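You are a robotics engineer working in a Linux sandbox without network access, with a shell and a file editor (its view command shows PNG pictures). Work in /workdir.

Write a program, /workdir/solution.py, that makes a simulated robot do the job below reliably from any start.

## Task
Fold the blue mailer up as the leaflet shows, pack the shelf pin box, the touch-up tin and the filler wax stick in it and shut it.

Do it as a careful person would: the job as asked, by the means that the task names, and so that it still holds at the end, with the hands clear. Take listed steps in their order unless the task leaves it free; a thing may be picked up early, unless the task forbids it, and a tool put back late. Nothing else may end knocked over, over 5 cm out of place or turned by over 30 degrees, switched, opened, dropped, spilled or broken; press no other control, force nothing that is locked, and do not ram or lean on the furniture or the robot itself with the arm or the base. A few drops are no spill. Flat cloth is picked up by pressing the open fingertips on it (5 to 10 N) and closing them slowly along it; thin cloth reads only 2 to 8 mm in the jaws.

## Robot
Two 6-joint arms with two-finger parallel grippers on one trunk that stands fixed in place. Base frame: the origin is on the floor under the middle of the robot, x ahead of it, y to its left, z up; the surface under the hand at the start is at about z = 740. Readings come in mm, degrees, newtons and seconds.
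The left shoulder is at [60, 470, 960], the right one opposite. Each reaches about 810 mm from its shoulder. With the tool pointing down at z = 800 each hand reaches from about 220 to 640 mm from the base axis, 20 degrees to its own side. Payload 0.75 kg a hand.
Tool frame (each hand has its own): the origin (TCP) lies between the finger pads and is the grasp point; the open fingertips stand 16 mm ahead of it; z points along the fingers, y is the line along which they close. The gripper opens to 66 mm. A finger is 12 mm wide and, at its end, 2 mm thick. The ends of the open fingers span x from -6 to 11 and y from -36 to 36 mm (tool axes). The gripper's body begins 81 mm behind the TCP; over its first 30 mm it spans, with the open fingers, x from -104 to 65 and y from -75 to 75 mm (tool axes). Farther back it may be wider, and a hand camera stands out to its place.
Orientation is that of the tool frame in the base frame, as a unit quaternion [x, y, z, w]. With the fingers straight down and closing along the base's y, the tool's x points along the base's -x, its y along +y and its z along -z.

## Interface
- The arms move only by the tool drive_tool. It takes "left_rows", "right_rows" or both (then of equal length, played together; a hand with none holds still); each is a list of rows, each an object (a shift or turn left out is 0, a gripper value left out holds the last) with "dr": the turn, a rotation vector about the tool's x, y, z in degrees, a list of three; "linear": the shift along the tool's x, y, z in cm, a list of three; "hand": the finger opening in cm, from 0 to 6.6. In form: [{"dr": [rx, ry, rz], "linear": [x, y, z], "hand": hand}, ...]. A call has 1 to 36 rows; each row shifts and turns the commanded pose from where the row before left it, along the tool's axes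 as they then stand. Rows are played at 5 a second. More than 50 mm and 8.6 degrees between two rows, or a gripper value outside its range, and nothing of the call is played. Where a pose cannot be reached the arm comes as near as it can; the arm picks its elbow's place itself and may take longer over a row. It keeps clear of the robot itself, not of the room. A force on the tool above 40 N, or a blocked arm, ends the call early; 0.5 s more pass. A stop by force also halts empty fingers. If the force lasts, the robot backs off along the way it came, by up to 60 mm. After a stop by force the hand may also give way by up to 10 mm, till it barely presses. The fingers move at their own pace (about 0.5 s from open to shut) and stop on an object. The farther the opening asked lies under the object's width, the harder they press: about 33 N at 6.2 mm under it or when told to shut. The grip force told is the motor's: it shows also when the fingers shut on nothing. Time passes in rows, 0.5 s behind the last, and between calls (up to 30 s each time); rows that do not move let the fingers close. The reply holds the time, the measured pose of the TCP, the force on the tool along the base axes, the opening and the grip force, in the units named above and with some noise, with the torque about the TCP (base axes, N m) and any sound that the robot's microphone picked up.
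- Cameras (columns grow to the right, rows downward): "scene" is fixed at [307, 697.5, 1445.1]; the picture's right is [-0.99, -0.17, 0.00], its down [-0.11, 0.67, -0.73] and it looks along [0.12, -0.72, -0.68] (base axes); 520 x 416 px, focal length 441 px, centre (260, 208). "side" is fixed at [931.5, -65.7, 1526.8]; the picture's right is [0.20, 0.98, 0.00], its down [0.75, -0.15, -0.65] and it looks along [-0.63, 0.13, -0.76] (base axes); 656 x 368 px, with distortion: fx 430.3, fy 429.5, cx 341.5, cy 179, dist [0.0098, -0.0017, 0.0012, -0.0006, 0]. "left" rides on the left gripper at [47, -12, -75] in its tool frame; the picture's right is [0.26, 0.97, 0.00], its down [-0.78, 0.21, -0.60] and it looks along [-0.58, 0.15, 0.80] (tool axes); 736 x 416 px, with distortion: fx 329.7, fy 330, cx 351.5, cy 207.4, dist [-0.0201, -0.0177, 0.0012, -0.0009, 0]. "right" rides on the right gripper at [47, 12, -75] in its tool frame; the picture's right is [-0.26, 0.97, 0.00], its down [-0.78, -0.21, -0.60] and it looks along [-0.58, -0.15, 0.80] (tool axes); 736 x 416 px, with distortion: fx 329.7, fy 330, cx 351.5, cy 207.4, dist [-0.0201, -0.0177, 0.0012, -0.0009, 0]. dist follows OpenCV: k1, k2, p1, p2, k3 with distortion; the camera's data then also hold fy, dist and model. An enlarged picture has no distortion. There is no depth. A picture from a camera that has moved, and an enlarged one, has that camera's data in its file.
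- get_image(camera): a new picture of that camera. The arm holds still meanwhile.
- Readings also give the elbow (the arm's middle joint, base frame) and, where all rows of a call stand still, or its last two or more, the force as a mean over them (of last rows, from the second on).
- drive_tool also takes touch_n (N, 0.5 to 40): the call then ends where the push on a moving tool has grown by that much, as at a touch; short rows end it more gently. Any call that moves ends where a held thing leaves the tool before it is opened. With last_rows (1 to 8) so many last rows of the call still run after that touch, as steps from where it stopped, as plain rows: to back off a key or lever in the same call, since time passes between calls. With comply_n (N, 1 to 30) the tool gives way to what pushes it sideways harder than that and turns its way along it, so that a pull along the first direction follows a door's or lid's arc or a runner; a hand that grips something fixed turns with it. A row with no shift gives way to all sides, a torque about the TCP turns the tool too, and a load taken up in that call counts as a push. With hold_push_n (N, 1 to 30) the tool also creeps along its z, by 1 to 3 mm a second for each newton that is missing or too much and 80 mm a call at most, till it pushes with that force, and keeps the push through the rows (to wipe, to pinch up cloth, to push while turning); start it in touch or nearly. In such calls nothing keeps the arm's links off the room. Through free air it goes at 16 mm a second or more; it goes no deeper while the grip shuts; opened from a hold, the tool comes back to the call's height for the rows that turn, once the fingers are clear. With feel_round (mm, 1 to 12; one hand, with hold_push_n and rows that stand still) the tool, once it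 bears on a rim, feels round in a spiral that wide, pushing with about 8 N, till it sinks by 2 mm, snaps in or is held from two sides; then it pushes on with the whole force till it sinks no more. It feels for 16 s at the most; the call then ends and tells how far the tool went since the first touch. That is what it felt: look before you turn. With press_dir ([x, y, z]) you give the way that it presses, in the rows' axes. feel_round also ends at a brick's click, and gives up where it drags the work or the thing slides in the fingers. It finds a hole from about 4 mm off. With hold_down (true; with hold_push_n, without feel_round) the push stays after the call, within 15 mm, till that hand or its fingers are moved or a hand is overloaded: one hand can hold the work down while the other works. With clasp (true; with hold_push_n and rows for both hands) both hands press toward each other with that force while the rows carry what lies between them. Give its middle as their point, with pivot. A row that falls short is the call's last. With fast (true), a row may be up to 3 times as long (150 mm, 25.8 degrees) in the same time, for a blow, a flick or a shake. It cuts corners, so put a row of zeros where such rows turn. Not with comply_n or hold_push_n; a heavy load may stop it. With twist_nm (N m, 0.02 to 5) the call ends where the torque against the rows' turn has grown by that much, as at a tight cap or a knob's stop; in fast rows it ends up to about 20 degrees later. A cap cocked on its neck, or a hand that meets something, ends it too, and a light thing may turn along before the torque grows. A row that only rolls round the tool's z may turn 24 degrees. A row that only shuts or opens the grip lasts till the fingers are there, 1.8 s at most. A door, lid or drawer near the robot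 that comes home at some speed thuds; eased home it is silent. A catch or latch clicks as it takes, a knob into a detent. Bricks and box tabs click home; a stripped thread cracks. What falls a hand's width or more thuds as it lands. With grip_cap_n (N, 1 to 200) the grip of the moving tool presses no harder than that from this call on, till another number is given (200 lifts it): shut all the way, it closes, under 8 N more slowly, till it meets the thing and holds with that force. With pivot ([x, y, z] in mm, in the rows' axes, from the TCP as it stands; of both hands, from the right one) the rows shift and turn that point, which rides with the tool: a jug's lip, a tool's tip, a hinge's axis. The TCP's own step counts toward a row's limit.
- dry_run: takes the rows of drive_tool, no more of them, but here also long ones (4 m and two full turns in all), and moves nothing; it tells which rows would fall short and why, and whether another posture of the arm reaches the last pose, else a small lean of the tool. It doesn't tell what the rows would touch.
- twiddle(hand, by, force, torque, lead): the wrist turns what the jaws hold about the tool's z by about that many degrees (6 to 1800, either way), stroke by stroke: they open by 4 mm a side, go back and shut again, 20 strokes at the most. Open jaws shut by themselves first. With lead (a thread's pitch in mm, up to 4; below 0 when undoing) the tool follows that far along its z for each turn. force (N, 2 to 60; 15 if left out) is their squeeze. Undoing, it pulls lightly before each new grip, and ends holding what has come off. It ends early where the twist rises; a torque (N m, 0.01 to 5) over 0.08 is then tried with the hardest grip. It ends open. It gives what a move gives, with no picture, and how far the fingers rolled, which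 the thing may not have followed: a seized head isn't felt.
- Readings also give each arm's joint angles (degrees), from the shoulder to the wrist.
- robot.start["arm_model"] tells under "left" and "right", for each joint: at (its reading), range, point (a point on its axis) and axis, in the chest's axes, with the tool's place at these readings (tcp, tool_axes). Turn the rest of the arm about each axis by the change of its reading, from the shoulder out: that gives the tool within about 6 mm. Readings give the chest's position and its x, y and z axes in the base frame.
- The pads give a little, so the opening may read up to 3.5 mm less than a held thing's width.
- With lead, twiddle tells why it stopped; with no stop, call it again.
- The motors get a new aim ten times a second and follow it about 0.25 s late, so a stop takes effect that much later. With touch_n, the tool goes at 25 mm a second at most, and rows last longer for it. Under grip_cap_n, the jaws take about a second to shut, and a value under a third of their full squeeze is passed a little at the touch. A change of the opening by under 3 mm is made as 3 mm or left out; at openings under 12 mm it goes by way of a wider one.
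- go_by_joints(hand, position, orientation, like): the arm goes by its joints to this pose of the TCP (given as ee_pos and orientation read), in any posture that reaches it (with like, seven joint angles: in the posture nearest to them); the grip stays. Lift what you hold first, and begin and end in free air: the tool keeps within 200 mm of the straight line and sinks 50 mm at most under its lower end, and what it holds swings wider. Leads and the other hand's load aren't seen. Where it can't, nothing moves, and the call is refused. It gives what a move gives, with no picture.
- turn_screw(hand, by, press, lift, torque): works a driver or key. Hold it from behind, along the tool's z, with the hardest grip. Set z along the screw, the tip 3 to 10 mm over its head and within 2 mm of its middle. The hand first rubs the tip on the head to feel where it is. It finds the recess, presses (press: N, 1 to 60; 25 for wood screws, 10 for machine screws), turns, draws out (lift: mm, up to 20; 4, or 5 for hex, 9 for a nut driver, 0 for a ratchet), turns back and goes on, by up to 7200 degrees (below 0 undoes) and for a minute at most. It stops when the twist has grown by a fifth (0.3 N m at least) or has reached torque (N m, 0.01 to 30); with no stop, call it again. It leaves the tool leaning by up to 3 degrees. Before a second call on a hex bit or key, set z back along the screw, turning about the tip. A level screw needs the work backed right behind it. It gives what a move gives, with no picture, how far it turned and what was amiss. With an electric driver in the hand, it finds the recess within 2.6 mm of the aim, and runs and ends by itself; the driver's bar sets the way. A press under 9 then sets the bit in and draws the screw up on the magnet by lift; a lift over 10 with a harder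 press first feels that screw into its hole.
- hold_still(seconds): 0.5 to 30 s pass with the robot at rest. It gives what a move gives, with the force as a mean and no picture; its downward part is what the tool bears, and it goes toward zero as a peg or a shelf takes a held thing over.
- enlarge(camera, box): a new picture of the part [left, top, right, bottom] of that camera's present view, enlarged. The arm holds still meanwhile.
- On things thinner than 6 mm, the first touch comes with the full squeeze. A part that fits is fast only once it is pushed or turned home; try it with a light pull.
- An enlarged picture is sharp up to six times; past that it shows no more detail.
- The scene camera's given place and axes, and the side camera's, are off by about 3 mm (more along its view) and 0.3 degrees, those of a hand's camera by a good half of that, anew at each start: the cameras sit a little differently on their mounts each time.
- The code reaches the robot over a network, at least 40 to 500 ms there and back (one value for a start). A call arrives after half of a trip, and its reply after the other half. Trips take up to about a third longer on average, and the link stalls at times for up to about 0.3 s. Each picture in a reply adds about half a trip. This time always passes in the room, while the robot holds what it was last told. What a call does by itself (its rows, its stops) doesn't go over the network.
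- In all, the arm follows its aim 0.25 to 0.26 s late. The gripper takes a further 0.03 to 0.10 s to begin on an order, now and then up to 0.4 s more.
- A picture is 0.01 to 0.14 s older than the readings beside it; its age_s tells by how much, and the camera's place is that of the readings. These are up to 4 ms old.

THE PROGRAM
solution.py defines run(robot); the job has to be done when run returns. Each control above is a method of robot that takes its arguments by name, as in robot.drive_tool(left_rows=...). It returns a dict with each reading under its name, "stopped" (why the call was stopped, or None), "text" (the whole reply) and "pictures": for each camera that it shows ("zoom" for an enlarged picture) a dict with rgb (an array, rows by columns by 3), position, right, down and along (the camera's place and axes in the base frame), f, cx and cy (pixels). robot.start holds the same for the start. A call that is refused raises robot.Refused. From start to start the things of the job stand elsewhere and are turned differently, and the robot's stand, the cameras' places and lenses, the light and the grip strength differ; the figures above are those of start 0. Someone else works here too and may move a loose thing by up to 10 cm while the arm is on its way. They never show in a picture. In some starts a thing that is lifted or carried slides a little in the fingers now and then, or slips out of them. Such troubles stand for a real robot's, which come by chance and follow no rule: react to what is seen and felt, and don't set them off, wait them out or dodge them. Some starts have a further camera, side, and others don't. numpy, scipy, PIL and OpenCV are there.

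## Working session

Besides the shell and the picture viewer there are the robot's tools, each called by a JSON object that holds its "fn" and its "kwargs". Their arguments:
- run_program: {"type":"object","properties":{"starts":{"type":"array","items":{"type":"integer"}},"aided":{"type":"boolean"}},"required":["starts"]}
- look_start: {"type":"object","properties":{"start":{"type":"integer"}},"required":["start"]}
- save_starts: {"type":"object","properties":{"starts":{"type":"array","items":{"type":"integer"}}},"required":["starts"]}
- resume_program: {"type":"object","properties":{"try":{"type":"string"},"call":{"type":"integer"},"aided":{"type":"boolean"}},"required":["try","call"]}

Start 0 reads:
t: 0.0
left_ee_pos: [345.1, 237.6, 1048.9]
left_orientation: [0.001, 1.0, 0.004, -0.004]
left_wrist_force: [0.2, -1.0, 1.2]
left_ft_torque: [-0.01, 0.02, 0.0]
left_finger_gap: 66.0
left_gripper_force: 0.1
left_joint angles: [39.2, 2.0, 0.0, 89.7, -0.1, 88.9, 39.1]
left_elbow: [113.9, 426.1, 1258.0]
right_ee_pos: [277.2, -84.8, 1056.1]
right_orientation: [-0.001, 1.0, -0.005, -0.003]
right_wrist_force: [0.5, -0.5, -0.2]
right_ft_torque: [0.03, 0.01, 0.01]
right_finger_gap: 66.0
right_gripper_force: 0.0
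right_joint angles: [60.6, 17.2, 0.0, 67.6, 0.0, 95.9, 60.4]
right_elbow: [132.1, -342.9, 1229.0]
chest position: [-0.1, -0.1, 960.0]
chest axes: [[1.0, 0.0, 0.0], [0.0, 1.0, 0.0], [0.0, 0.0, 1.0]]
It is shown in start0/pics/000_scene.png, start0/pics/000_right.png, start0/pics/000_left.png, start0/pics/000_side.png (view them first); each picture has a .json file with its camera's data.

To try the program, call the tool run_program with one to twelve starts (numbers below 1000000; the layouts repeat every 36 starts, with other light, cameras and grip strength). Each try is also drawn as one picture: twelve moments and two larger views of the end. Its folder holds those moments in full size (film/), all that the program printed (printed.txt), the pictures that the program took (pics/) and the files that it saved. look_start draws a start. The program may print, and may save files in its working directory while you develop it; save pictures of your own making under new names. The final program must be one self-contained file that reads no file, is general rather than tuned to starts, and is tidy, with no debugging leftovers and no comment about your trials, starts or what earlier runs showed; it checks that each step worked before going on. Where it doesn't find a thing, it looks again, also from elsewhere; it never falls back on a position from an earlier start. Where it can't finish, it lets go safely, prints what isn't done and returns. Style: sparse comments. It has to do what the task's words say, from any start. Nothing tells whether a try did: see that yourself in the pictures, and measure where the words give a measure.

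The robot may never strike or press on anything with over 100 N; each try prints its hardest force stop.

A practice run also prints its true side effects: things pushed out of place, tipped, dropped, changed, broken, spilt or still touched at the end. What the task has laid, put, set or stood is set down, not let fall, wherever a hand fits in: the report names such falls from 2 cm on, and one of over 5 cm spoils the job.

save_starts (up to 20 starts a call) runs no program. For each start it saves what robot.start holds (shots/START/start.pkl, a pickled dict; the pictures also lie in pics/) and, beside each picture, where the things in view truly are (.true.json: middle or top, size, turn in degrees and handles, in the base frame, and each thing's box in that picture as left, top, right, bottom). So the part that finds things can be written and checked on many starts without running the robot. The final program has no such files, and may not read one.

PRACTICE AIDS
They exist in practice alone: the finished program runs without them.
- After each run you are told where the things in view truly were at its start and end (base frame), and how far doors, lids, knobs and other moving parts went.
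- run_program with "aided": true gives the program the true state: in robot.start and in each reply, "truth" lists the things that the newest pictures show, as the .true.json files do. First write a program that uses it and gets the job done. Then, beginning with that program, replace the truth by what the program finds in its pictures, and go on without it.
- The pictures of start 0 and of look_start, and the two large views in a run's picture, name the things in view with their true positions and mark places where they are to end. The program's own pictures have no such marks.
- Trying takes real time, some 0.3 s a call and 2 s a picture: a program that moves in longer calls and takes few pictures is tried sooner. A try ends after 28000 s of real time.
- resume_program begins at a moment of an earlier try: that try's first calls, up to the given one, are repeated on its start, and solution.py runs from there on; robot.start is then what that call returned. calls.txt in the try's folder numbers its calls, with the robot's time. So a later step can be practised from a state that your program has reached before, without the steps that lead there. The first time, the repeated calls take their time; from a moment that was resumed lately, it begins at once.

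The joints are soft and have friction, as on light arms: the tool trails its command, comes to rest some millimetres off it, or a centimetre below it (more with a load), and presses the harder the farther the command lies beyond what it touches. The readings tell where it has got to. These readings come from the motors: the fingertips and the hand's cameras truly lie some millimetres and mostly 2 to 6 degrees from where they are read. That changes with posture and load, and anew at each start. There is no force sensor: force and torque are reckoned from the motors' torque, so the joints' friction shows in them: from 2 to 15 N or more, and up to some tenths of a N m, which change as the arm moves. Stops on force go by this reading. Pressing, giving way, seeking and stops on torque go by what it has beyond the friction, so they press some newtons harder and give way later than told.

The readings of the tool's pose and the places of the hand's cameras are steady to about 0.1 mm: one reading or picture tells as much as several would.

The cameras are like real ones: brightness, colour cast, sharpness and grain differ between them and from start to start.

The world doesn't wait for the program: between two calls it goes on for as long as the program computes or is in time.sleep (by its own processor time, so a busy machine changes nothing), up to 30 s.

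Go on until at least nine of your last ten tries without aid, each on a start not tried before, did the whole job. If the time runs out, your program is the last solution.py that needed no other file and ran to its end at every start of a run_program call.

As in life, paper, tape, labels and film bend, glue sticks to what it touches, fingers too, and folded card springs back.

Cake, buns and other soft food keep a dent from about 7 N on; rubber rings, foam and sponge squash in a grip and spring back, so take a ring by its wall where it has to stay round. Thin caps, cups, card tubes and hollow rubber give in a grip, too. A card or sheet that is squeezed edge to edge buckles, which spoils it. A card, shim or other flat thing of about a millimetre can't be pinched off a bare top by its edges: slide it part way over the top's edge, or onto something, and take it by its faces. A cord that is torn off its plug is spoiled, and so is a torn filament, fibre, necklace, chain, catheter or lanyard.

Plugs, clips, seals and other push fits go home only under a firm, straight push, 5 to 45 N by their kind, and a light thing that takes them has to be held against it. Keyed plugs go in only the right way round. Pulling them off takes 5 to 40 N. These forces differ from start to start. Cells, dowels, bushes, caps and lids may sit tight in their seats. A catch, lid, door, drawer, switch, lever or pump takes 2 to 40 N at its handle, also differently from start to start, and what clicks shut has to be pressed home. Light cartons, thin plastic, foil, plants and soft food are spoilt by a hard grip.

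```bash
cd /workdir; ls -laR . | head -50; nproc; free -g; python3 -c "import numpy, scipy, cv2, PIL, sys; print(sys.version, numpy.__version__, scipy.__version__, cv2.__version__, PIL.__version__)"
```

```text
.:
total 16
drwxr-xr-x  4 agent agent 4096 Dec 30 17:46 .
drwxr-xr-x 22 root  root  4096 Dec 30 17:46 ..
drwxr-xr-x  2 agent agent 4096 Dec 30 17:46 pics
drwxr-xr-x  3 agent agent 4096 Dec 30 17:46 start0

./pics:
total 8
drwxr-xr-x 2 agent agent 4096 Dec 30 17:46 .
drwxr-xr-x 4 agent agent 4096 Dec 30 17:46 ..

./start0:
total 12
drwxr-xr-x 3 agent agent 4096 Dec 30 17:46 .
drwxr-xr-x 4 agent agent 4096 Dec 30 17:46 ..
drwxr-xr-x 2 agent agent 4096 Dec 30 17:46 pics

./start0/pics:
total 1468
drwxr-xr-x 2 agent agent   4096 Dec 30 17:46 .
drwxr-xr-x 3 agent agent   4096 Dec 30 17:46 ..
-rw-r--r-- 1 agent agent    275 Jan  1  1970 000_left.json
-rw-r--r-- 1 agent agent 362248 Jan  1  1970 000_left.png
-rw-r--r-- 1 agent agent    277 Jan  1  1970 000_right.json
-rw-r--r-- 1 agent agent 452182 Jan  1  1970 000_right.png
-rw-r--r-- 1 agent agent    196 Jan  1  1970 000_scene.json
-rw-r--r-- 1 agent agent 312529 Jan  1  1970 000_scene.png
-rw-r--r-- 1 agent agent    273 Jan  1  1970 000_side.json
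-rw-r--r-- 1 agent agent 343369 Jan  1  1970 000_side.png
2
               total        used        free      shared  buff/cache   available
Mem:               3           0           3           0           0           3
Swap:              0           0           0
3.13.15 (main, Aug  5 2026, 12:25:43) [GCC 15.3.0] 2.3.5 1.16.1 4.12.0 12.3.0
```

View /workdir/start0/pics/000_scene.png

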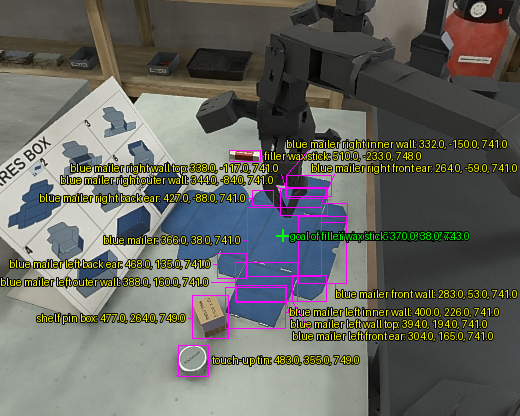

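View /workdir/start0/pics/000_right.png

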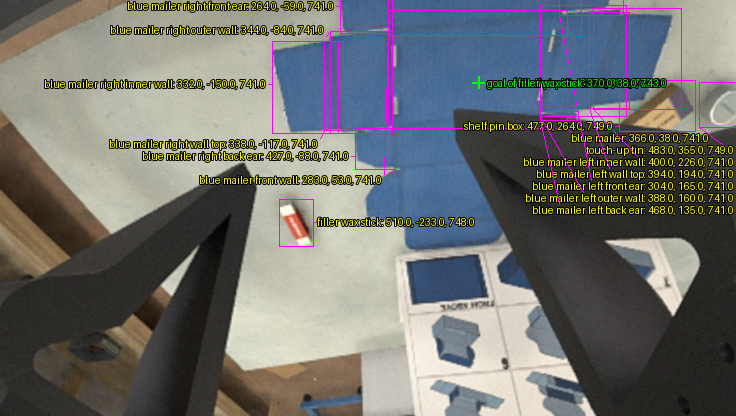

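View /workdir/start0/pics/000_left.png

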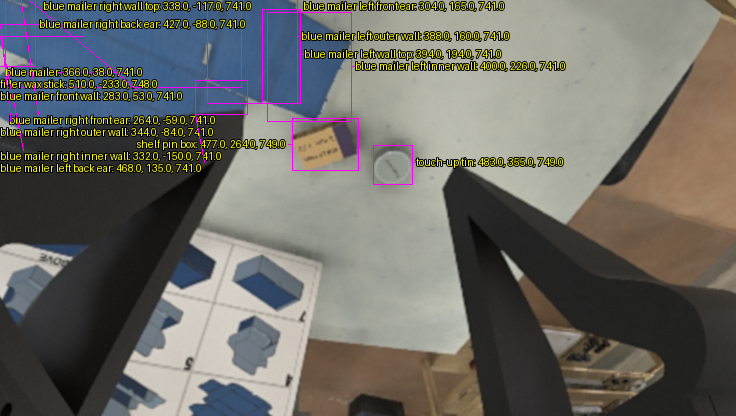

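View /workdir/start0/pics/000_side.png

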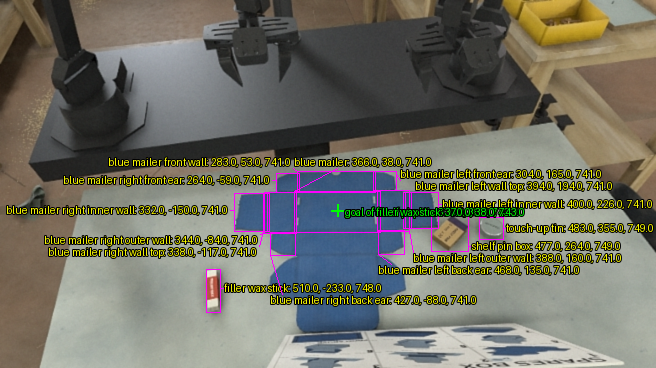

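{"fn": "save_starts", "kwargs": {"starts": [0,1,2,3,4,5,6,7,8,9,10,11,12,13,14,15,16,17]}}

```text
shots/0: start.pkl, pics/000_scene.true.json, pics/000_right.true.json, pics/000_left.true.json, pics/000_side.true.json
shots/1: start.pkl, pics/000_scene.true.json, pics/000_right.true.json, pics/000_left.true.json, pics/000_side.true.json
shots/2: start.pkl, pics/000_scene.true.json, pics/000_right.true.json, pics/000_left.true.json, pics/000_side.true.json
shots/3: start.pkl, pics/000_scene.true.json, pics/000_right.true.json, pics/000_left.true.json, pics/000_side.true.json
shots/4: start.pkl, pics/000_scene.true.json, pics/000_right.true.json, pics/000_left.true.json, pics/000_side.true.json
shots/5: start.pkl, pics/000_scene.true.json, pics/000_right.true.json, pics/000_left.true.json, pics/000_side.true.json
shots/6: start.pkl, pics/000_scene.true.json, pics/000_right.true.json, pics/000_left.true.json, pics/000_side.true.json
shots/7: start.pkl, pics/000_scene.true.json, pics/000_right.true.json, pics/000_left.true.json, pics/000_side.true.json
shots/8: start.pkl, pics/000_scene.true.json, pics/000_right.true.json, pics/000_left.true.json, pics/000_side.true.json
shots/9: start.pkl, pics/000_scene.true.json, pics/000_right.true.json, pics/000_left.true.json, pics/000_side.true.json
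shots/10: start.pkl, pics/000_scene.true.json, pics/000_right.true.json, pics/000_left.true.json, pics/000_side.true.json
shots/11: start.pkl, pics/000_scene.true.json, pics/000_right.true.json, pics/000_left.true.json, pics/000_side.true.json
shots/12: start.pkl, pics/000_scene.true.json, pics/000_right.true.json, pics/000_left.true.json, pics/000_side.true.json
shots/13: start.pkl, pics/000_scene.true.json, pics/000_right.true.json, pics/000_left.true.json, pics/000_side.true.json
shots/14: start.pkl, pics/000_scene.true.json, pics/000_right.true.json, pics/000_left.true.json, pics/000_side.true.json
shots/15: start.pkl, pics/000_scene.true.json, pics/000_right.true.json, pics/000_left.true.json, pics/000_side.true.json
shots/16: start.pkl, pics/000_scene.true.json, pics/000_right.true.json, pics/000_left.true.json, pics/000_side.true.json
shots/17: start.pkl, pics/000_scene.true.json, pics/000_right.true.json, pics/000_left.true.json, pics/000_side.true.json
```

{"fn": "save_starts", "kwargs": {"starts": [18,19,20,21,22,23,24,25,26,27,28,29,30,31,32,33,34,35]}}

```text
shots/18: start.pkl, pics/000_scene.true.json, pics/000_right.true.json, pics/000_left.true.json, pics/000_side.true.json
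shots/19: start.pkl, pics/000_scene.true.json, pics/000_right.true.json, pics/000_left.true.json, pics/000_side.true.json
shots/20: start.pkl, pics/000_scene.true.json, pics/000_right.true.json, pics/000_left.true.json, pics/000_side.true.json
shots/21: start.pkl, pics/000_scene.true.json, pics/000_right.true.json, pics/000_left.true.json, pics/000_side.true.json
shots/22: start.pkl, pics/000_scene.true.json, pics/000_right.true.json, pics/000_left.true.json, pics/000_side.true.json
shots/23: start.pkl, pics/000_scene.true.json, pics/000_right.true.json, pics/000_left.true.json, pics/000_side.true.json
shots/24: start.pkl, pics/000_scene.true.json, pics/000_right.true.json, pics/000_left.true.json, pics/000_side.true.json
shots/25: start.pkl, pics/000_scene.true.json, pics/000_right.true.json, pics/000_left.true.json, pics/000_side.true.json
shots/26: start.pkl, pics/000_scene.true.json, pics/000_right.true.json, pics/000_left.true.json, pics/000_side.true.json
shots/27: start.pkl, pics/000_scene.true.json, pics/000_right.true.json, pics/000_left.true.json, pics/000_side.true.json
shots/28: start.pkl, pics/000_scene.true.json, pics/000_right.true.json, pics/000_left.true.json, pics/000_side.true.json
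shots/29: start.pkl, pics/000_scene.true.json, pics/000_right.true.json, pics/000_left.true.json, pics/000_side.true.json
shots/30: start.pkl, pics/000_scene.true.json, pics/000_right.true.json, pics/000_left.true.json, pics/000_side.true.json
shots/31: start.pkl, pics/000_scene.true.json, pics/000_right.true.json, pics/000_left.true.json, pics/000_side.true.json
shots/32: start.pkl, pics/000_scene.true.json, pics/000_right.true.json, pics/000_left.true.json, pics/000_side.true.json
shots/33: start.pkl, pics/000_scene.true.json, pics/000_right.true.json, pics/000_left.true.json, pics/000_side.true.json
shots/34: start.pkl, pics/000_scene.true.json, pics/000_right.true.json, pics/000_left.true.json, pics/000_side.true.json
shots/35: start.pkl, pics/000_scene.true.json, pics/000_right.true.json, pics/000_left.true.json, pics/000_side.true.json
```

```bash
cd /workdir; ls shots/0 shots/0/pics; python3 - <<'E'
import json,pickle
d=json.load(open('shots/0/pics/000_side.true.json'))
print(type(d))
for t in (d if isinstance(d,list) else d.get('things',d)): print(t)
s=pickle.load(open('shots/0/start.pkl','rb'))
for k,v in s.items():
    if k=='pictures':
        for c,p in v.items(): print(c,{a:(b if a!='rgb' else b.shape) for a,b in p.items()})
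    else: print(k,v)
E
```

```text
shots/0:
pics
start.pkl

shots/0/pics:
000_left.json
000_left.png
000_left.true.json
000_right.json
000_right.png
000_right.true.json
000_scene.json
000_scene.png
000_scene.true.json
000_side.json
000_side.png
000_side.true.json
<class 'dict'>
{'name': 'blue mailer', 'centre': [366.0, 38.0, 741.0], 'size': [186.0, 108.0, 3.0], 'yaw': -100.0, 'tilt': 0, 'foot_top_z': [740.0, 743.0], 'box': [294, 191, 380, 232]}
{'name': 'shelf pin box', 'centre': [477.0, 264.0, 749.0], 'size': [70.0, 44.0, 18.0], 'yaw': -55.0, 'tilt': 0, 'foot_top_z': [740.0, 758.0], 'box': [431, 215, 468, 251]}
{'name': 'blue mailer inside', 'top': [370.0, 38.0, 743.0], 'size': [142.0, 81.0], 'yaw': -100.0}
{'name': 'touch-up tin', 'centre': [483.0, 355.0, 749.0], 'size': [48.0, 48.0, 18.0], 'yaw': -128.0, 'tilt': 0, 'foot_top_z': [740.0, 758.0], 'box': [479, 217, 503, 239]}
{'name': 'filler wax stick', 'centre': [510.0, -233.0, 748.0], 'size': [80.0, 20.0, 17.0], 'yaw': 2.0, 'tilt': 0, 'foot_top_z': [740.0, 757.0], 'box': [206, 269, 220, 312]}
{'name': 'blue mailer left inner wall', 'centre': [400.0, 226.0, 741.0], 'handles': [[404.0, 248.0, 741.0]], 'moves': 'turns', 'axis': [0.98, -0.18, 0.0], 'pivot': [395.0, 197.0, 741.0], 'now': 0.0, 'shut_open': [90.0, 0.0], 'box': [405, 192, 438, 228]}
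{'name': 'blue mailer left wall top', 'centre': [394.0, 194.0, 741.0], 'moves': 'turns', 'axis': [0.98, -0.18, 0.0], 'pivot': [393.0, 190.0, 741.0], 'now': 0.0, 'shut_open': [90.0, 0.0], 'box': [403, 192, 411, 228]}
{'name': 'blue mailer right front ear', 'centre': [264.0, -59.0, 741.0], 'handles': [[264.0, -77.0, 741.0]], 'moves': 'turns', 'axis': [-0.98, 0.18, 0.0], 'pivot': [266.0, -35.0, 741.0], 'now': -0.0, 'shut_open': [90.0, 0.0], 'box': [276, 173, 299, 192]}
{'name': 'blue mailer left front ear', 'centre': [304.0, 165.0, 741.0], 'handles': [[311.0, 182.0, 741.0]], 'moves': 'turns', 'axis': [0.98, -0.18, 0.0], 'pivot': [298.0, 142.0, 741.0], 'now': -0.0, 'shut_open': [90.0, 0.0], 'box': [373, 171, 396, 190]}
{'name': 'blue mailer left outer wall', 'centre': [388.0, 160.0, 741.0], 'moves': 'turns', 'axis': [0.98, -0.18, 0.0], 'pivot': [382.0, 130.0, 741.0], 'now': -0.0, 'shut_open': [90.0, 0.0], 'box': [377, 190, 409, 231]}
{'name': 'blue mailer right outer wall', 'centre': [344.0, -84.0, 741.0], 'moves': 'turns', 'axis': [-0.98, 0.18, 0.0], 'pivot': [349.0, -53.0, 741.0], 'now': -0.0, 'shut_open': [90.0, 0.0], 'box': [264, 192, 296, 233]}
{'name': 'blue mailer right wall top', 'centre': [338.0, -117.0, 741.0], 'moves': 'turns', 'axis': [-0.98, 0.18, 0.0], 'pivot': [338.0, -113.0, 741.0], 'now': 0.0, 'shut_open': [90.0, 0.0], 'box': [263, 193, 269, 231]}
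{'name': 'blue mailer right inner wall', 'centre': [332.0, -150.0, 741.0], 'handles': [[328.0, -172.0, 741.0]], 'moves': 'turns', 'axis': [-0.98, 0.18, 0.0], 'pivot': [337.0, -120.0, 741.0], 'now': 0.0, 'shut_open': [90.0, 0.0], 'box': [234, 193, 267, 231]}
{'name': 'blue mailer front wall', 'centre': [283.0, 53.0, 741.0], 'moves': 'turns', 'axis': [0.18, 0.98, 0.0], 'pivot': [313.0, 48.0, 741.0], 'now': 0.0, 'shut_open': [90.0, 0.0], 'box': [297, 171, 375, 192]}
{'name': 'blue mailer left back ear', 'centre': [468.0, 135.0, 741.0], 'handles': [[467.0, 154.0, 741.0]], 'moves': 'turns', 'axis': [0.98, -0.18, 0.0], 'pivot': [466.0, 112.0, 741.0], 'now': 0.0, 'shut_open': [90.0, 0.0], 'box': [378, 230, 404, 254]}
{'name': 'blue mailer right back ear', 'centre': [427.0, -88.0, 741.0], 'handles': [[420.0, -106.0, 741.0]], 'moves': 'turns', 'axis': [-0.98, 0.18, 0.0], 'pivot': [434.0, -65.0, 741.0], 'now': 0.0, 'shut_open': [90.0, 0.0], 'box': [270, 232, 295, 255]}
stopped None
text t: 0.0
left_ee_pos: [345.1, 237.6, 1048.9]
left_orientation: [0.001, 1.0, 0.004, -0.004]
left_wrist_force: [0.2, -1.0, 1.2]
left_ft_torque: [-0.01, 0.02, 0.0]
left_finger_gap: 66.0
left_gripper_force: 0.1
left_joint angles: [39.2, 2.0, 0.0, 89.7, -0.1, 88.9, 39.1]
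left_elbow: [113.9, 426.1, 1258.0]
right_ee_pos: [277.2, -84.8, 1056.1]
right_orientation: [-0.001, 1.0, -0.005, -0.003]
right_wrist_force: [0.5, -0.5, -0.2]
right_ft_torque: [0.03, 0.01, 0.01]
right_finger_gap: 66.0
right_gripper_force: 0.0
right_joint angles: [60.6, 17.2, 0.0, 67.6, 0.0, 95.9, 60.4]
right_elbow: [132.1, -342.9, 1229.0]
chest position: [-0.1, -0.1, 960.0]
chest axes: [[1.0, 0.0, 0.0], [0.0, 1.0, 0.0], [0.0, 0.0, 1.0]]
t 0.0
left_ee_pos [345.1, 237.6, 1048.9]
left_orientation [0.001, 1.0, 0.004, -0.004]
left_wrist_force [0.2, -1.0, 1.2]
left_ft_torque [-0.01, 0.02, 0.0]
left_finger_gap 66.0
left_gripper_force 0.1
left_joint angles [39.2, 2.0, 0.0, 89.7, -0.1, 88.9, 39.1]
left_elbow [113.9, 426.1, 1258.0]
right_ee_pos [277.2, -84.8, 1056.1]
right_orientation [-0.001, 1.0, -0.005, -0.003]
right_wrist_force [0.5, -0.5, -0.2]
right_ft_torque [0.03, 0.01, 0.01]
right_finger_gap 66.0
right_gripper_force 0.0
right_joint angles [60.6, 17.2, 0.0, 67.6, 0.0, 95.9, 60.4]
right_elbow [132.1, -342.9, 1229.0]
chest position [-0.1, -0.1, 960.0]
chest axes [[1.0, 0.0, 0.0], [0.0, 1.0, 0.0], [0.0, 0.0, 1.0]]
scene {'position': array([ 307. ,  697.5, 1445.1]), 'right': array([-0.986 , -0.1666,  0.    ]), 'down': array([-0.1138,  0.6738, -0.7301]), 'along': array([ 0.1216, -0.7199, -0.6834]), 'f': 441.3, 'cx': 260.0, 'cy': 208.0, 'age_s': 0.058, 'rgb': (416, 520, 3)}
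right {'position': array([ 230.2,  -71.4, 1131.6]), 'right': array([ 0.2543,  0.9671, -0.0114]), 'down': array([ 0.7804, -0.1982,  0.5931]), 'along': array([ 0.5713, -0.1598, -0.805 ]), 'f': 329.7, 'cx': 351.5, 'cy': 207.4, 'fy': 330.0, 'dist': array([-0.0201, -0.0177,  0.0012, -0.0009,  0.    ]), 'model': 'radial', 'age_s': 0.035, 'rgb': (416, 736, 3)}
left {'position': array([ 298.2,  223.9, 1126.1]), 'right': array([-0.2545,  0.967 ,  0.0113]), 'down': array([0.7814, 0.1988, 0.5915]), 'along': array([ 0.5698,  0.1593, -0.8062]), 'f': 329.7, 'cx': 351.5, 'cy': 207.4, 'fy': 330.0, 'dist': array([-0.0201, -0.0177,  0.0012, -0.0009,  0.    ]), 'model': 'radial', 'age_s': 0.037, 'rgb': (416, 736, 3)}
side {'position': array([ 931.5,  -65.7, 1526.8]), 'right': array([0.198 , 0.9802, 0.    ]), 'down': array([ 0.7468, -0.1508, -0.6477]), 'along': array([-0.6349,  0.1282, -0.7619]), 'f': 430.3, 'cx': 341.5, 'cy': 179.0, 'fy': 429.5, 'dist': array([ 0.0098, -0.0017,  0.0012, -0.0006,  0.    ]), 'model': 'radial', 'age_s': 0.062, 'rgb': (368, 656, 3)}
arm_model {'left': {'at': [39.23, 2.01, 0.0, 89.73, -0.06, 88.92, 39.13], 'range': [[-175.0, 175.0], [-104.0, 70.0], [0.0, 0.0], [2.0, 178.0], [-175.0, 175.0], [-105.0, 126.0], [-175.0, 175.0]], 'point': [[60.0, 470.0, -48.0], [60.0, 470.0, 0.0], [60.0, 470.0, 0.0], [114.3, 425.7, 297.7], [269.1, 299.3, 291.6], [346.6, 236.1, 288.6], [345.7, 236.9, 183.9]], 'axis': [[0.0, 0.0, -1.0], [0.6324, 0.7746, 0.0], [0.0, 0.0, 0.0], [0.6324, 0.7746, 0.0], [-0.7743, 0.6321, 0.0304], [0.6324, 0.7746, 0.0011], [0.0083, -0.0082, 0.9999]], 'slides': [False, False, False, False, False, False, False], 'tcp': [345.0, 237.7, 88.9], 'tool_axes': [[-1.0, 0.0009, 0.0075], [0.001, 1.0, 0.0082], [-0.0075, 0.0082, -0.9999]]}, 'right': {'at': [60.58, 17.24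, 0.0, 67.58, 0.02, 95.88, 60.41], 'range': [[-175.0, 175.0], [-104.0, 70.0], [0.0, 0.0], [2.0, 178.0], [-175.0, 175.0], [-105.0, 126.0], [-175.0, 175.0]], 'point': [[60.0, -470.0, -48.1], [60.0, -470.0, 0.0], [60.0, -470.0, 0.0], [131.6, -343.0, 268.9], [229.5, -169.5, 286.9], [278.4, -82.7, 295.9], [277.7, -83.9, 191.2]], 'axis': [[0.0, 0.0, 1.0], [-0.871, 0.4912, 0.0], [0.0, 0.0, 0.0], [-0.871, 0.4912, 0.0], [0.4892, 0.8675, 0.0901], [-0.8711, 0.4912, 0.0003], [-0.0064, -0.0106, -0.9999]], 'slides': [False, False, False, False, False, False, False], 'tcp': [277.2, -84.9, 96.2], 'tool_axes': [[-1.0, -0.0021, 0.0056], [-0.0022, 0.9999, -0.0106], [-0.0056, -0.0106, -0.9999]]}}
```

```bash
cd /workdir; python3 - <<'E'
import json,pickle,numpy as np
for i in range(36):
    T={}
    for c in ['scene','side','left','right']:
        try: d=json.load(open(f'shots/{i}/pics/000_{c}.true.json'))
        except: continue
        d=d if isinstance(d,list) else d.get('things',d)
        for t in d: T[t['name']]=t
    s=pickle.load(open(f'shots/{i}/start.pkl','rb'))
    def f(n):
        t=T.get(n)
        return '-' if t is None else f"{[int(x) for x in t['centre'][:2]]}{[int(x) for x in t['size']]}{int(t['yaw'])}".replace(' ','')
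    print(i,f('blue mailer'),T['blue mailer']['centre'][2],f('shelf pin box'),f('touch-up tin'),f('filler wax stick'),len(T),[c[:2] for c in s['pictures']], [int(x) for x in s['pictures']['scene']['position']], [n for n in T if not n.startswith('blue') and n not in('shelf pin box','touch-up tin','filler wax stick')])
E
```

```text
0 [366,38][186,108,3]-100 741.0 [477,264][70,44,18]-55 [483,355][48,48,18]-128 [510,-233][80,20,17]2 16 ['sc', 'ri', 'le', 'si'] [307, 697, 1445] []
1 [345,48][186,108,3]-82 741.0 [429,425][70,44,18]-76 [575,373][48,48,18]-102 [576,-94][80,20,17]9 16 ['sc', 'ri', 'le', 'si'] [-236, 1340, 1789] []
2 [355,51][186,108,3]-98 741.0 [428,408][70,44,18]-58 [602,251][48,48,18]-122 [445,-258][80,20,17]-22 16 ['sc', 'ri', 'le', 'si'] [-134, -522, 1839] []
3 [313,129][186,108,3]-62 741.0 [443,393][70,44,18]-85 [558,373][48,48,18]-108 [645,-193][80,20,17]-29 16 ['sc', 'ri', 'le', 'si'] [234, -621, 1413] []
4 [379,103][186,108,3]-68 741.0 [404,366][70,44,18]-74 [622,330][48,48,18]-76 [465,-165][80,20,17]-4 16 ['sc', 'ri', 'le', 'si'] [157, -588, 1351] []
5 [355,107][186,108,3]-57 741.0 [365,408][70,44,18]-88 [451,435][48,48,18]-79 [568,-214][80,20,17]-48 16 ['sc', 'ri', 'le', 'si'] [412, -504, 1533] []
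6 [336,65][186,108,3]-99 741.0 [313,374][70,44,18]-55 [561,285][48,48,18]-98 [417,-232][80,20,17]9 16 ['sc', 'ri', 'le', 'si'] [943, -5, 1599] []
7 [367,38][186,108,3]-122 741.0 [310,360][70,44,18]-59 [424,390][48,48,18]-99 [446,-242][80,20,17]19 16 ['sc', 'ri', 'le', 'si'] [234, 770, 1408] []
8 [370,100][186,108,3]-116 741.0 [270,325][70,44,18]-105 [527,359][48,48,18]-64 [539,-261][80,20,17]15 16 ['sc', 'ri', 'le', 'si'] [1009, -124, 1460] []
9 [339,70][186,108,3]-78 741.0 [377,418][70,44,18]-87 [466,309][48,48,18]-69 [566,-223][80,20,17]-56 16 ['sc', 'ri', 'le', 'si'] [-49, -381, 1509] []
10 [302,78][186,108,3]-116 741.0 [404,438][70,44,18]-77 [627,298][48,48,18]-89 [510,-185][80,20,17]-20 16 ['sc', 'ri', 'le', 'si'] [57, 979, 1727] []
11 [341,45][186,108,3]-102 741.0 [446,408][70,44,18]-74 [534,333][48,48,18]-79 [391,-260][80,20,17]-41 16 ['sc', 'ri', 'le', 'si'] [81, 781, 1325] []
12 [352,4][186,108,3]-52 741.0 [446,296][70,44,18]-82 [593,373][48,48,18]-77 [609,-150][80,20,17]-34 16 ['sc', 'ri', 'le', 'si'] [-74, -308, 1523] []
13 [306,43][186,108,3]-94 741.0 [528,277][70,44,18]-79 [507,395][48,48,18]-135 [519,-258][80,20,17]-17 16 ['sc', 'ri', 'le', 'si'] [202, 627, 1579] []
14 [305,98][186,108,3]-102 741.0 [379,404][70,44,18]-95 [543,321][48,48,18]-81 [500,-193][80,20,17]-5 16 ['sc', 'ri', 'le', 'si'] [155, 767, 1385] []
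15 [298,91][186,108,3]-84 741.0 [374,378][70,44,18]-63 [580,381][48,48,18]-100 [478,-282][80,20,17]-6 16 ['sc', 'ri', 'le', 'si'] [-121, -534, 1902] []
16 [398,55][186,108,3]-51 741.0 [318,363][70,44,18]-62 [419,353][48,48,18]-70 [556,-203][80,20,17]-35 16 ['sc', 'ri', 'le', 'si'] [110, 1511, 1695] []
17 [319,35][186,108,3]-71 741.0 [273,394][70,44,18]-78 [574,337][48,48,18]-86 [532,-152][80,20,17]17 16 ['sc', 'ri', 'le', 'si'] [200, 887, 1370] []
18 [325,136][186,108,3]-69 741.0 [388,353][70,44,18]-87 [495,415][48,48,18]-110 [468,-152][80,20,17]-37 16 ['sc', 'ri', 'le', 'si'] [792, -230, 1540] []
19 [272,123][186,108,3]-94 741.0 [387,381][70,44,18]-117 [576,311][48,48,18]-118 [462,-163][80,20,17]-2 16 ['sc', 'ri', 'le', 'si'] [151, 1147, 1534] []
20 [327,48][186,108,3]-85 741.0 [444,351][70,44,18]-74 [631,354][48,48,18]-130 [451,-154][80,20,17]-19 16 ['sc', 'ri', 'le', 'si'] [203, -599, 1409] []
21 [329,127][186,108,3]-74 741.0 [405,415][70,44,18]-48 [520,374][48,48,18]-111 [638,-158][80,20,17]-25 16 ['sc', 'ri', 'le', 'si'] [-675, -1129, 2270] []
22 [376,13][186,108,3]-62 741.0 [430,319][70,44,18]-45 [541,353][48,48,18]-71 [595,-181][80,20,17]-36 16 ['sc', 'ri', 'le', 'si'] [207, 665, 1483] []
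23 [332,17][186,108,3]-96 741.0 [304,397][70,44,18]-69 [423,319][48,48,18]-62 [426,-258][80,20,17]-56 16 ['sc', 'ri', 'le', 'si'] [291, 841, 1395] []
24 [339,17][186,108,3]-87 741.0 [440,306][70,44,18]-62 [442,410][48,48,18]-102 [638,-150][80,20,17]-15 16 ['sc', 'ri', 'le', 'si'] [-141, 1057, 1529] []
25 [313,73][186,108,3]-106 741.0 [320,366][70,44,18]-78 [556,260][48,48,18]-125 [398,-260][80,20,17]-4 16 ['sc', 'ri', 'le', 'si'] [-100, 366, 1583] []
26 [333,79][186,108,3]-90 741.0 [428,365][70,44,18]-78 [643,291][48,48,18]-63 [467,-282][80,20,17]-21 16 ['sc', 'ri', 'le', 'si'] [185, 794, 1346] []
27 [349,5][186,108,3]-118 741.0 [424,415][70,44,18]-81 [512,282][48,48,18]-80 [486,-232][80,20,17]-9 16 ['sc', 'ri', 'le', 'si'] [189, -834, 1701] []
28 [352,148][186,108,3]-67 741.0 [426,369][70,44,18]-93 [572,383][48,48,18]-66 [634,-225][80,20,17]-51 16 ['sc', 'ri', 'le', 'si'] [0, -414, 1542] []
29 [357,127][186,108,3]-125 741.0 [322,366][70,44,18]-71 [533,412][48,48,18]-114 [531,-241][80,20,17]-38 16 ['sc', 'ri', 'le', 'si'] [181, -579, 1477] []
30 [287,90][186,108,3]-80 741.0 [498,276][70,44,18]-57 [461,380][48,48,18]-85 [504,-119][80,20,17]-17 16 ['sc', 'ri', 'le', 'si'] [233, 839, 1857] []
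31 [329,110][186,108,3]-112 741.0 [295,361][70,44,18]-51 [474,378][48,48,18]-71 [575,-113][80,20,17]-17 16 ['sc', 'ri', 'le', 'si'] [893, 476, 1475] []
32 [347,152][186,108,3]-106 741.0 [299,376][70,44,18]-74 [546,398][48,48,18]-134 [533,-116][80,20,17]-26 16 ['sc', 'ri', 'le', 'si'] [417, -508, 1474] []
33 [343,13][186,108,3]-61 741.0 [263,308][70,44,18]-96 [465,367][48,48,18]-128 [448,-262][80,20,17]5 16 ['sc', 'ri', 'le', 'si'] [180, 755, 1430] []
34 [398,130][186,108,3]-64 741.0 [284,370][70,44,18]-62 [591,371][48,48,18]-67 [647,-206][80,20,17]8 16 ['sc', 'ri', 'le', 'si'] [-48, 1472, 1765] []
35 [349,20][186,108,3]-66 741.0 [528,272][70,44,18]-78 [516,392][48,48,18]-107 [375,-275][80,20,17]16 16 ['sc', 'ri', 'le', 'si'] [179, 628, 1545] []
```

```bash
cd /workdir; cat > solution.py <<'E'
import numpy as np, pickle
from PIL import Image
def run(robot):
    for k,v in robot.start.items():
        if k=='truth':
            for t in v: print(t)
    for n,(c,b) in enumerate([('scene',[0,60,220,300]),('right',[380,230,640,416]),('left',[0,210,330,416]),('side',[220,150,460,345]),('side',[230,165,340,260]),('side',[340,165,450,260]),('side',[260,240,410,340])]):
        r=robot.enlarge(camera=c,box=b)
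        p=r['pictures']['zoom']
        print({a:(b if a!='rgb' else b.shape) for a,b in p.items()}, r['text'], r.keys())
        Image.fromarray(p['rgb']).save(f'z{n}.png')
E
```

```text
(no output)
```

{"fn": "run_program", "kwargs": {"starts": [0], "aided": true}}

```text
start 0: the program ran to its end; ended at 4 s after 7 calls; force stops 0; side effects: none; picture: runs/003_start0/film.png
truly, at the start (base frame, mm): blue mailer middle [366.0, 38.0, 741.0], turned -100.0 degrees; shelf pin box middle [477.0, 264.0, 749.0], turned -55.0 degrees; blue mailer inside top [370.0, 38.0, 743.0], turned -100.0 degrees; touch-up tin middle [483.0, 355.0, 749.0], turned -128.0 degrees; filler wax stick middle [510.0, -233.0, 748.0], turned 2.0 degrees; blue mailer left inner wall middle [400.0, 226.0, 741.0], turned to 0.0 degrees (shut 90.0, open 0.0); blue mailer left wall top middle [394.0, 194.0, 741.0], turned to 0.0 degrees (shut 90.0, open 0.0); blue mailer right front ear middle [264.0, -59.0, 741.0], turned to -0.0 degrees (shut 90.0, open 0.0); blue mailer left front ear middle [304.0, 165.0, 741.0], turned to -0.0 degrees (shut 90.0, open 0.0); blue mailer left outer wall middle [388.0, 160.0, 741.0], turned to -0.0 degrees (shut 90.0, open 0.0); blue mailer right outer wall middle [344.0, -84.0, 741.0], turned to -0.0 degrees (shut 90.0, open 0.0); blue mailer right wall top middle [338.0, -117.0, 741.0], turned to 0.0 degrees (shut 90.0, open 0.0); blue mailer right inner wall middle [332.0, -150.0, 741.0], turned to 0.0 degrees (shut 90.0, open 0.0); blue mailer front wall middle [283.0, 53.0, 741.0], turned to 0.0 degrees (shut 90.0, open 0.0); blue mailer left back ear middle [468.0, 135.0, 741.0], turned to 0.0 degrees (shut 90.0, open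 0.0); blue mailer right back ear middle [427.0, -88.0, 741.0], turned to 0.0 degrees (shut 90.0, open 0.0)
truly, at the end (base frame, mm): blue mailer middle [366.0, 38.0, 741.0], turned -100.0 degrees; shelf pin box middle [477.0, 264.0, 749.0], turned -55.0 degrees; blue mailer inside top [370.0, 38.0, 743.0], turned -100.0 degrees; touch-up tin middle [483.0, 355.0, 749.0], turned -128.0 degrees; filler wax stick middle [510.0, -233.0, 748.0], turned 2.0 degrees; blue mailer left inner wall middle [400.0, 226.0, 741.0], turned to 0.0 degrees (shut 90.0, open 0.0); blue mailer left wall top middle [394.0, 194.0, 741.0], turned to 0.0 degrees (shut 90.0, open 0.0); blue mailer right front ear middle [264.0, -59.0, 741.0], turned to -0.0 degrees (shut 90.0, open 0.0); blue mailer left front ear middle [304.0, 165.0, 741.0], turned to -0.0 degrees (shut 90.0, open 0.0); blue mailer left outer wall middle [388.0, 160.0, 741.0], turned to -0.0 degrees (shut 90.0, open 0.0); blue mailer right outer wall middle [344.0, -84.0, 741.0], turned to -0.0 degrees (shut 90.0, open 0.0); blue mailer right wall top middle [338.0, -117.0, 741.0], turned to 0.0 degrees (shut 90.0, open 0.0); blue mailer right inner wall middle [332.0, -150.0, 741.0], turned to 0.0 degrees (shut 90.0, open 0.0); blue mailer front wall middle [283.0, 53.0, 741.0], turned to 0.0 degrees (shut 90.0, open 0.0); blue mailer left back ear middle [468.0, 135.0, 741.0], turned to 0.0 degrees (shut 90.0, open 0.0); blue mailer right back ear middle [427.0, -88.0, 741.0], turned to 0.0 degrees (shut 90.0, open 0.0)
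truly, parts that move: blue mailer left inner wall turns from 90 (shut) to 0 (open) degrees: 0 at the start, 0 to 0 on the way, 0 at the end; blue mailer left wall top turns from 90 (shut) to 0 (open) degrees: 0 at the start, 0 to 0 on the way, 0 at the end; blue mailer right front ear turns from 90 (shut) to 0 (open) degrees: -0 at the start, -0 to -0 on the way, -0 at the end; blue mailer left front ear turns from 90 (shut) to 0 (open) degrees: -0 at the start, -0 to -0 on the way, -0 at the end; blue mailer left outer wall turns from 90 (shut) to 0 (open) degrees: -0 at the start, -0 to -0 on the way, -0 at the end; blue mailer right outer wall turns from 90 (shut) to 0 (open) degrees: -0 at the start, -0 to -0 on the way, -0 at the end; blue mailer right wall top turns from 90 (shut) to 0 (open) degrees: 0 at the start, 0 to 0 on the way, 0 at the end; blue mailer right inner wall turns from 90 (shut) to 0 (open) degrees: 0 at the start, 0 to 0 on the way, 0 at the end
ct_keys(['stopped', 'text', '1.73 times; it has an f, cx and cy of its own', 'truth', 'pictures'])
{'position': array([ 230.3,  -71.4, 1131.6]), 'right': array([ 0.2543,  0.9671, -0.0116]), 'down': array([ 0.7799, -0.198 ,  0.5938]), 'along': array([ 0.5719, -0.1601, -0.8045]), 'f': 693.8, 'cx': 15.7, 'cy': -47.8, 'age_s': 0.055, 'rgb': (416, 736, 3)} 2.10 times; it has an f, cx and cy of its own dict_keys(['stopped', 'text', '2.10 times; it has an f, cx and cy of its own', 'truth', 'pictures'])
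{'position': array([ 298.1,  223.8, 1126.1]), 'right': array([-0.2549,  0.9669,  0.01  ]), 'down': array([0.7823, 0.2001, 0.5899]), 'along': array([ 0.5685,  0.1581, -0.8074]), 'f': 603.0, 'cx': 742.5, 'cy': -4.1, 'age_s': 0.04, 'rgb': (416, 736, 3)} 1.83 times; it has an f, cx and cy of its own dict_keys(['stopped', 'text', '1.83 times; it has an f, cx and cy of its own', 'truth', 'pictures'])
{'position': array([ 931.5,  -65.7, 1526.8]), 'right': array([0.198 , 0.9802, 0.    ]), 'down': array([ 0.7468, -0.1508, -0.6477]), 'along': array([-0.6349,  0.1282, -0.7619]), 'f': 823.7, 'cx': 330.7, 'cy': 55.5, 'age_s': 0.075, 'rgb': (373, 656, 3)} 1.91 times; it has an f, cx and cy of its own dict_keys(['stopped', 'text', '1.91 times; it has an f, cx and cy of its own', 'truth', 'pictures'])
{'position': array([ 931.5,  -65.7, 1526.8]), 'right': array([0.198 , 0.9802, 0.    ]), 'down': array([ 0.7468, -0.1508, -0.6477]), 'along': array([-0.6349,  0.1282, -0.7619]), 'f': 1686.5, 'cx': 549.1, 'cy': 55.1, 'age_s': 0.078, 'rgb': (373, 656, 3)} 3.92 times; it has an f, cx and cy of its own dict_keys(['stopped', 'text', '3.92 times; it has an f, cx and cy of its own', 'truth', 'pictures'])
{'position': array([ 931.5,  -65.7, 1526.8]), 'right': array([0.198 , 0.9802, 0.    ]), 'down': array([ 0.7468, -0.1508, -0.6477]), 'along': array([-0.6349,  0.1282, -0.7619]), 'f': 1686.5, 'cx': 118.2, 'cy': 55.1, 'age_s': 0.091, 'rgb': (373, 656, 3)} 3.92 times; it has an f, cx and cy of its own dict_keys(['stopped', 'text', '3.92 times; it has an f, cx and cy of its own', 'truth', 'pictures'])
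{'position': array([ 931.5,  -65.7, 1526.8]), 'right': array([0.198 , 0.9802, 0.    ]), 'down': array([ 0.7468, -0.1508, -0.6477]), 'along': array([-0.6349,  0.1282, -0.7619]), 'f': 1607.4, 'cx': 352.2, 'cy': -227.9, 'age_s': 0.047, 'rgb': (373, 656, 3)} 3.74 times; it has an f, cx and cy of its own dict_keys(['stopped', 'text', '3.74 times; it has an f, cx and cy of its own', 'truth', 'pictures'])
```

```bash
cd /workdir; ls runs/003_start0 runs/003_start0/*/; cat runs/003_start0/calls.txt; python3 - <<'E'
from PIL import Image
ims=[Image.open(f'runs/003_start0/z{i}.png') for i in range(7)]
print([i.size for i in ims])
ims[0].resize((ims[0].width*2,ims[0].height*2),Image.LANCZOS).save('/tmp/a.png')
W=Image.new('RGB',(1312,746))
for k,i in enumerate([3,4,5,6]): W.paste(ims[i],((k%2)*656,(k//2)*373))
W.save('/tmp/b.png')
E
```

```text
runs/003_start0:
calls.txt
film
film.png
pics
printed.txt
solution.py
z0.png
z1.png
z2.png
z3.png
z4.png
z5.png
z6.png

runs/003_start0/film/:
00_0s.png
01_0s.png
02_0s.png
03_0s.png
04_0s.png
05_0s.png
06_4s.png
07_4s.png
08_4s.png
09_4s.png
10_4s.png
11_4s.png

runs/003_start0/pics/:
000_left.json
000_left.png
000_right.json
000_right.png
000_scene.json
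000_scene.png
000_side.json
000_side.png
001_zoom.json
001_zoom.png
002_zoom.json
002_zoom.png
003_zoom.json
003_zoom.png
004_zoom.json
004_zoom.png
005_zoom.json
005_zoom.png
006_zoom.json
006_zoom.png
007_zoom.json
007_zoom.png
1 0.2 s enlarge
2 0.8 s enlarge
3 1.4 s enlarge
4 2.1 s enlarge
5 2.7 s enlarge
6 3.3 s enlarge
7 3.9 s enlarge
[(520, 416), (736, 416), (736, 416), (656, 373), (656, 373), (656, 373), (656, 373)]
```

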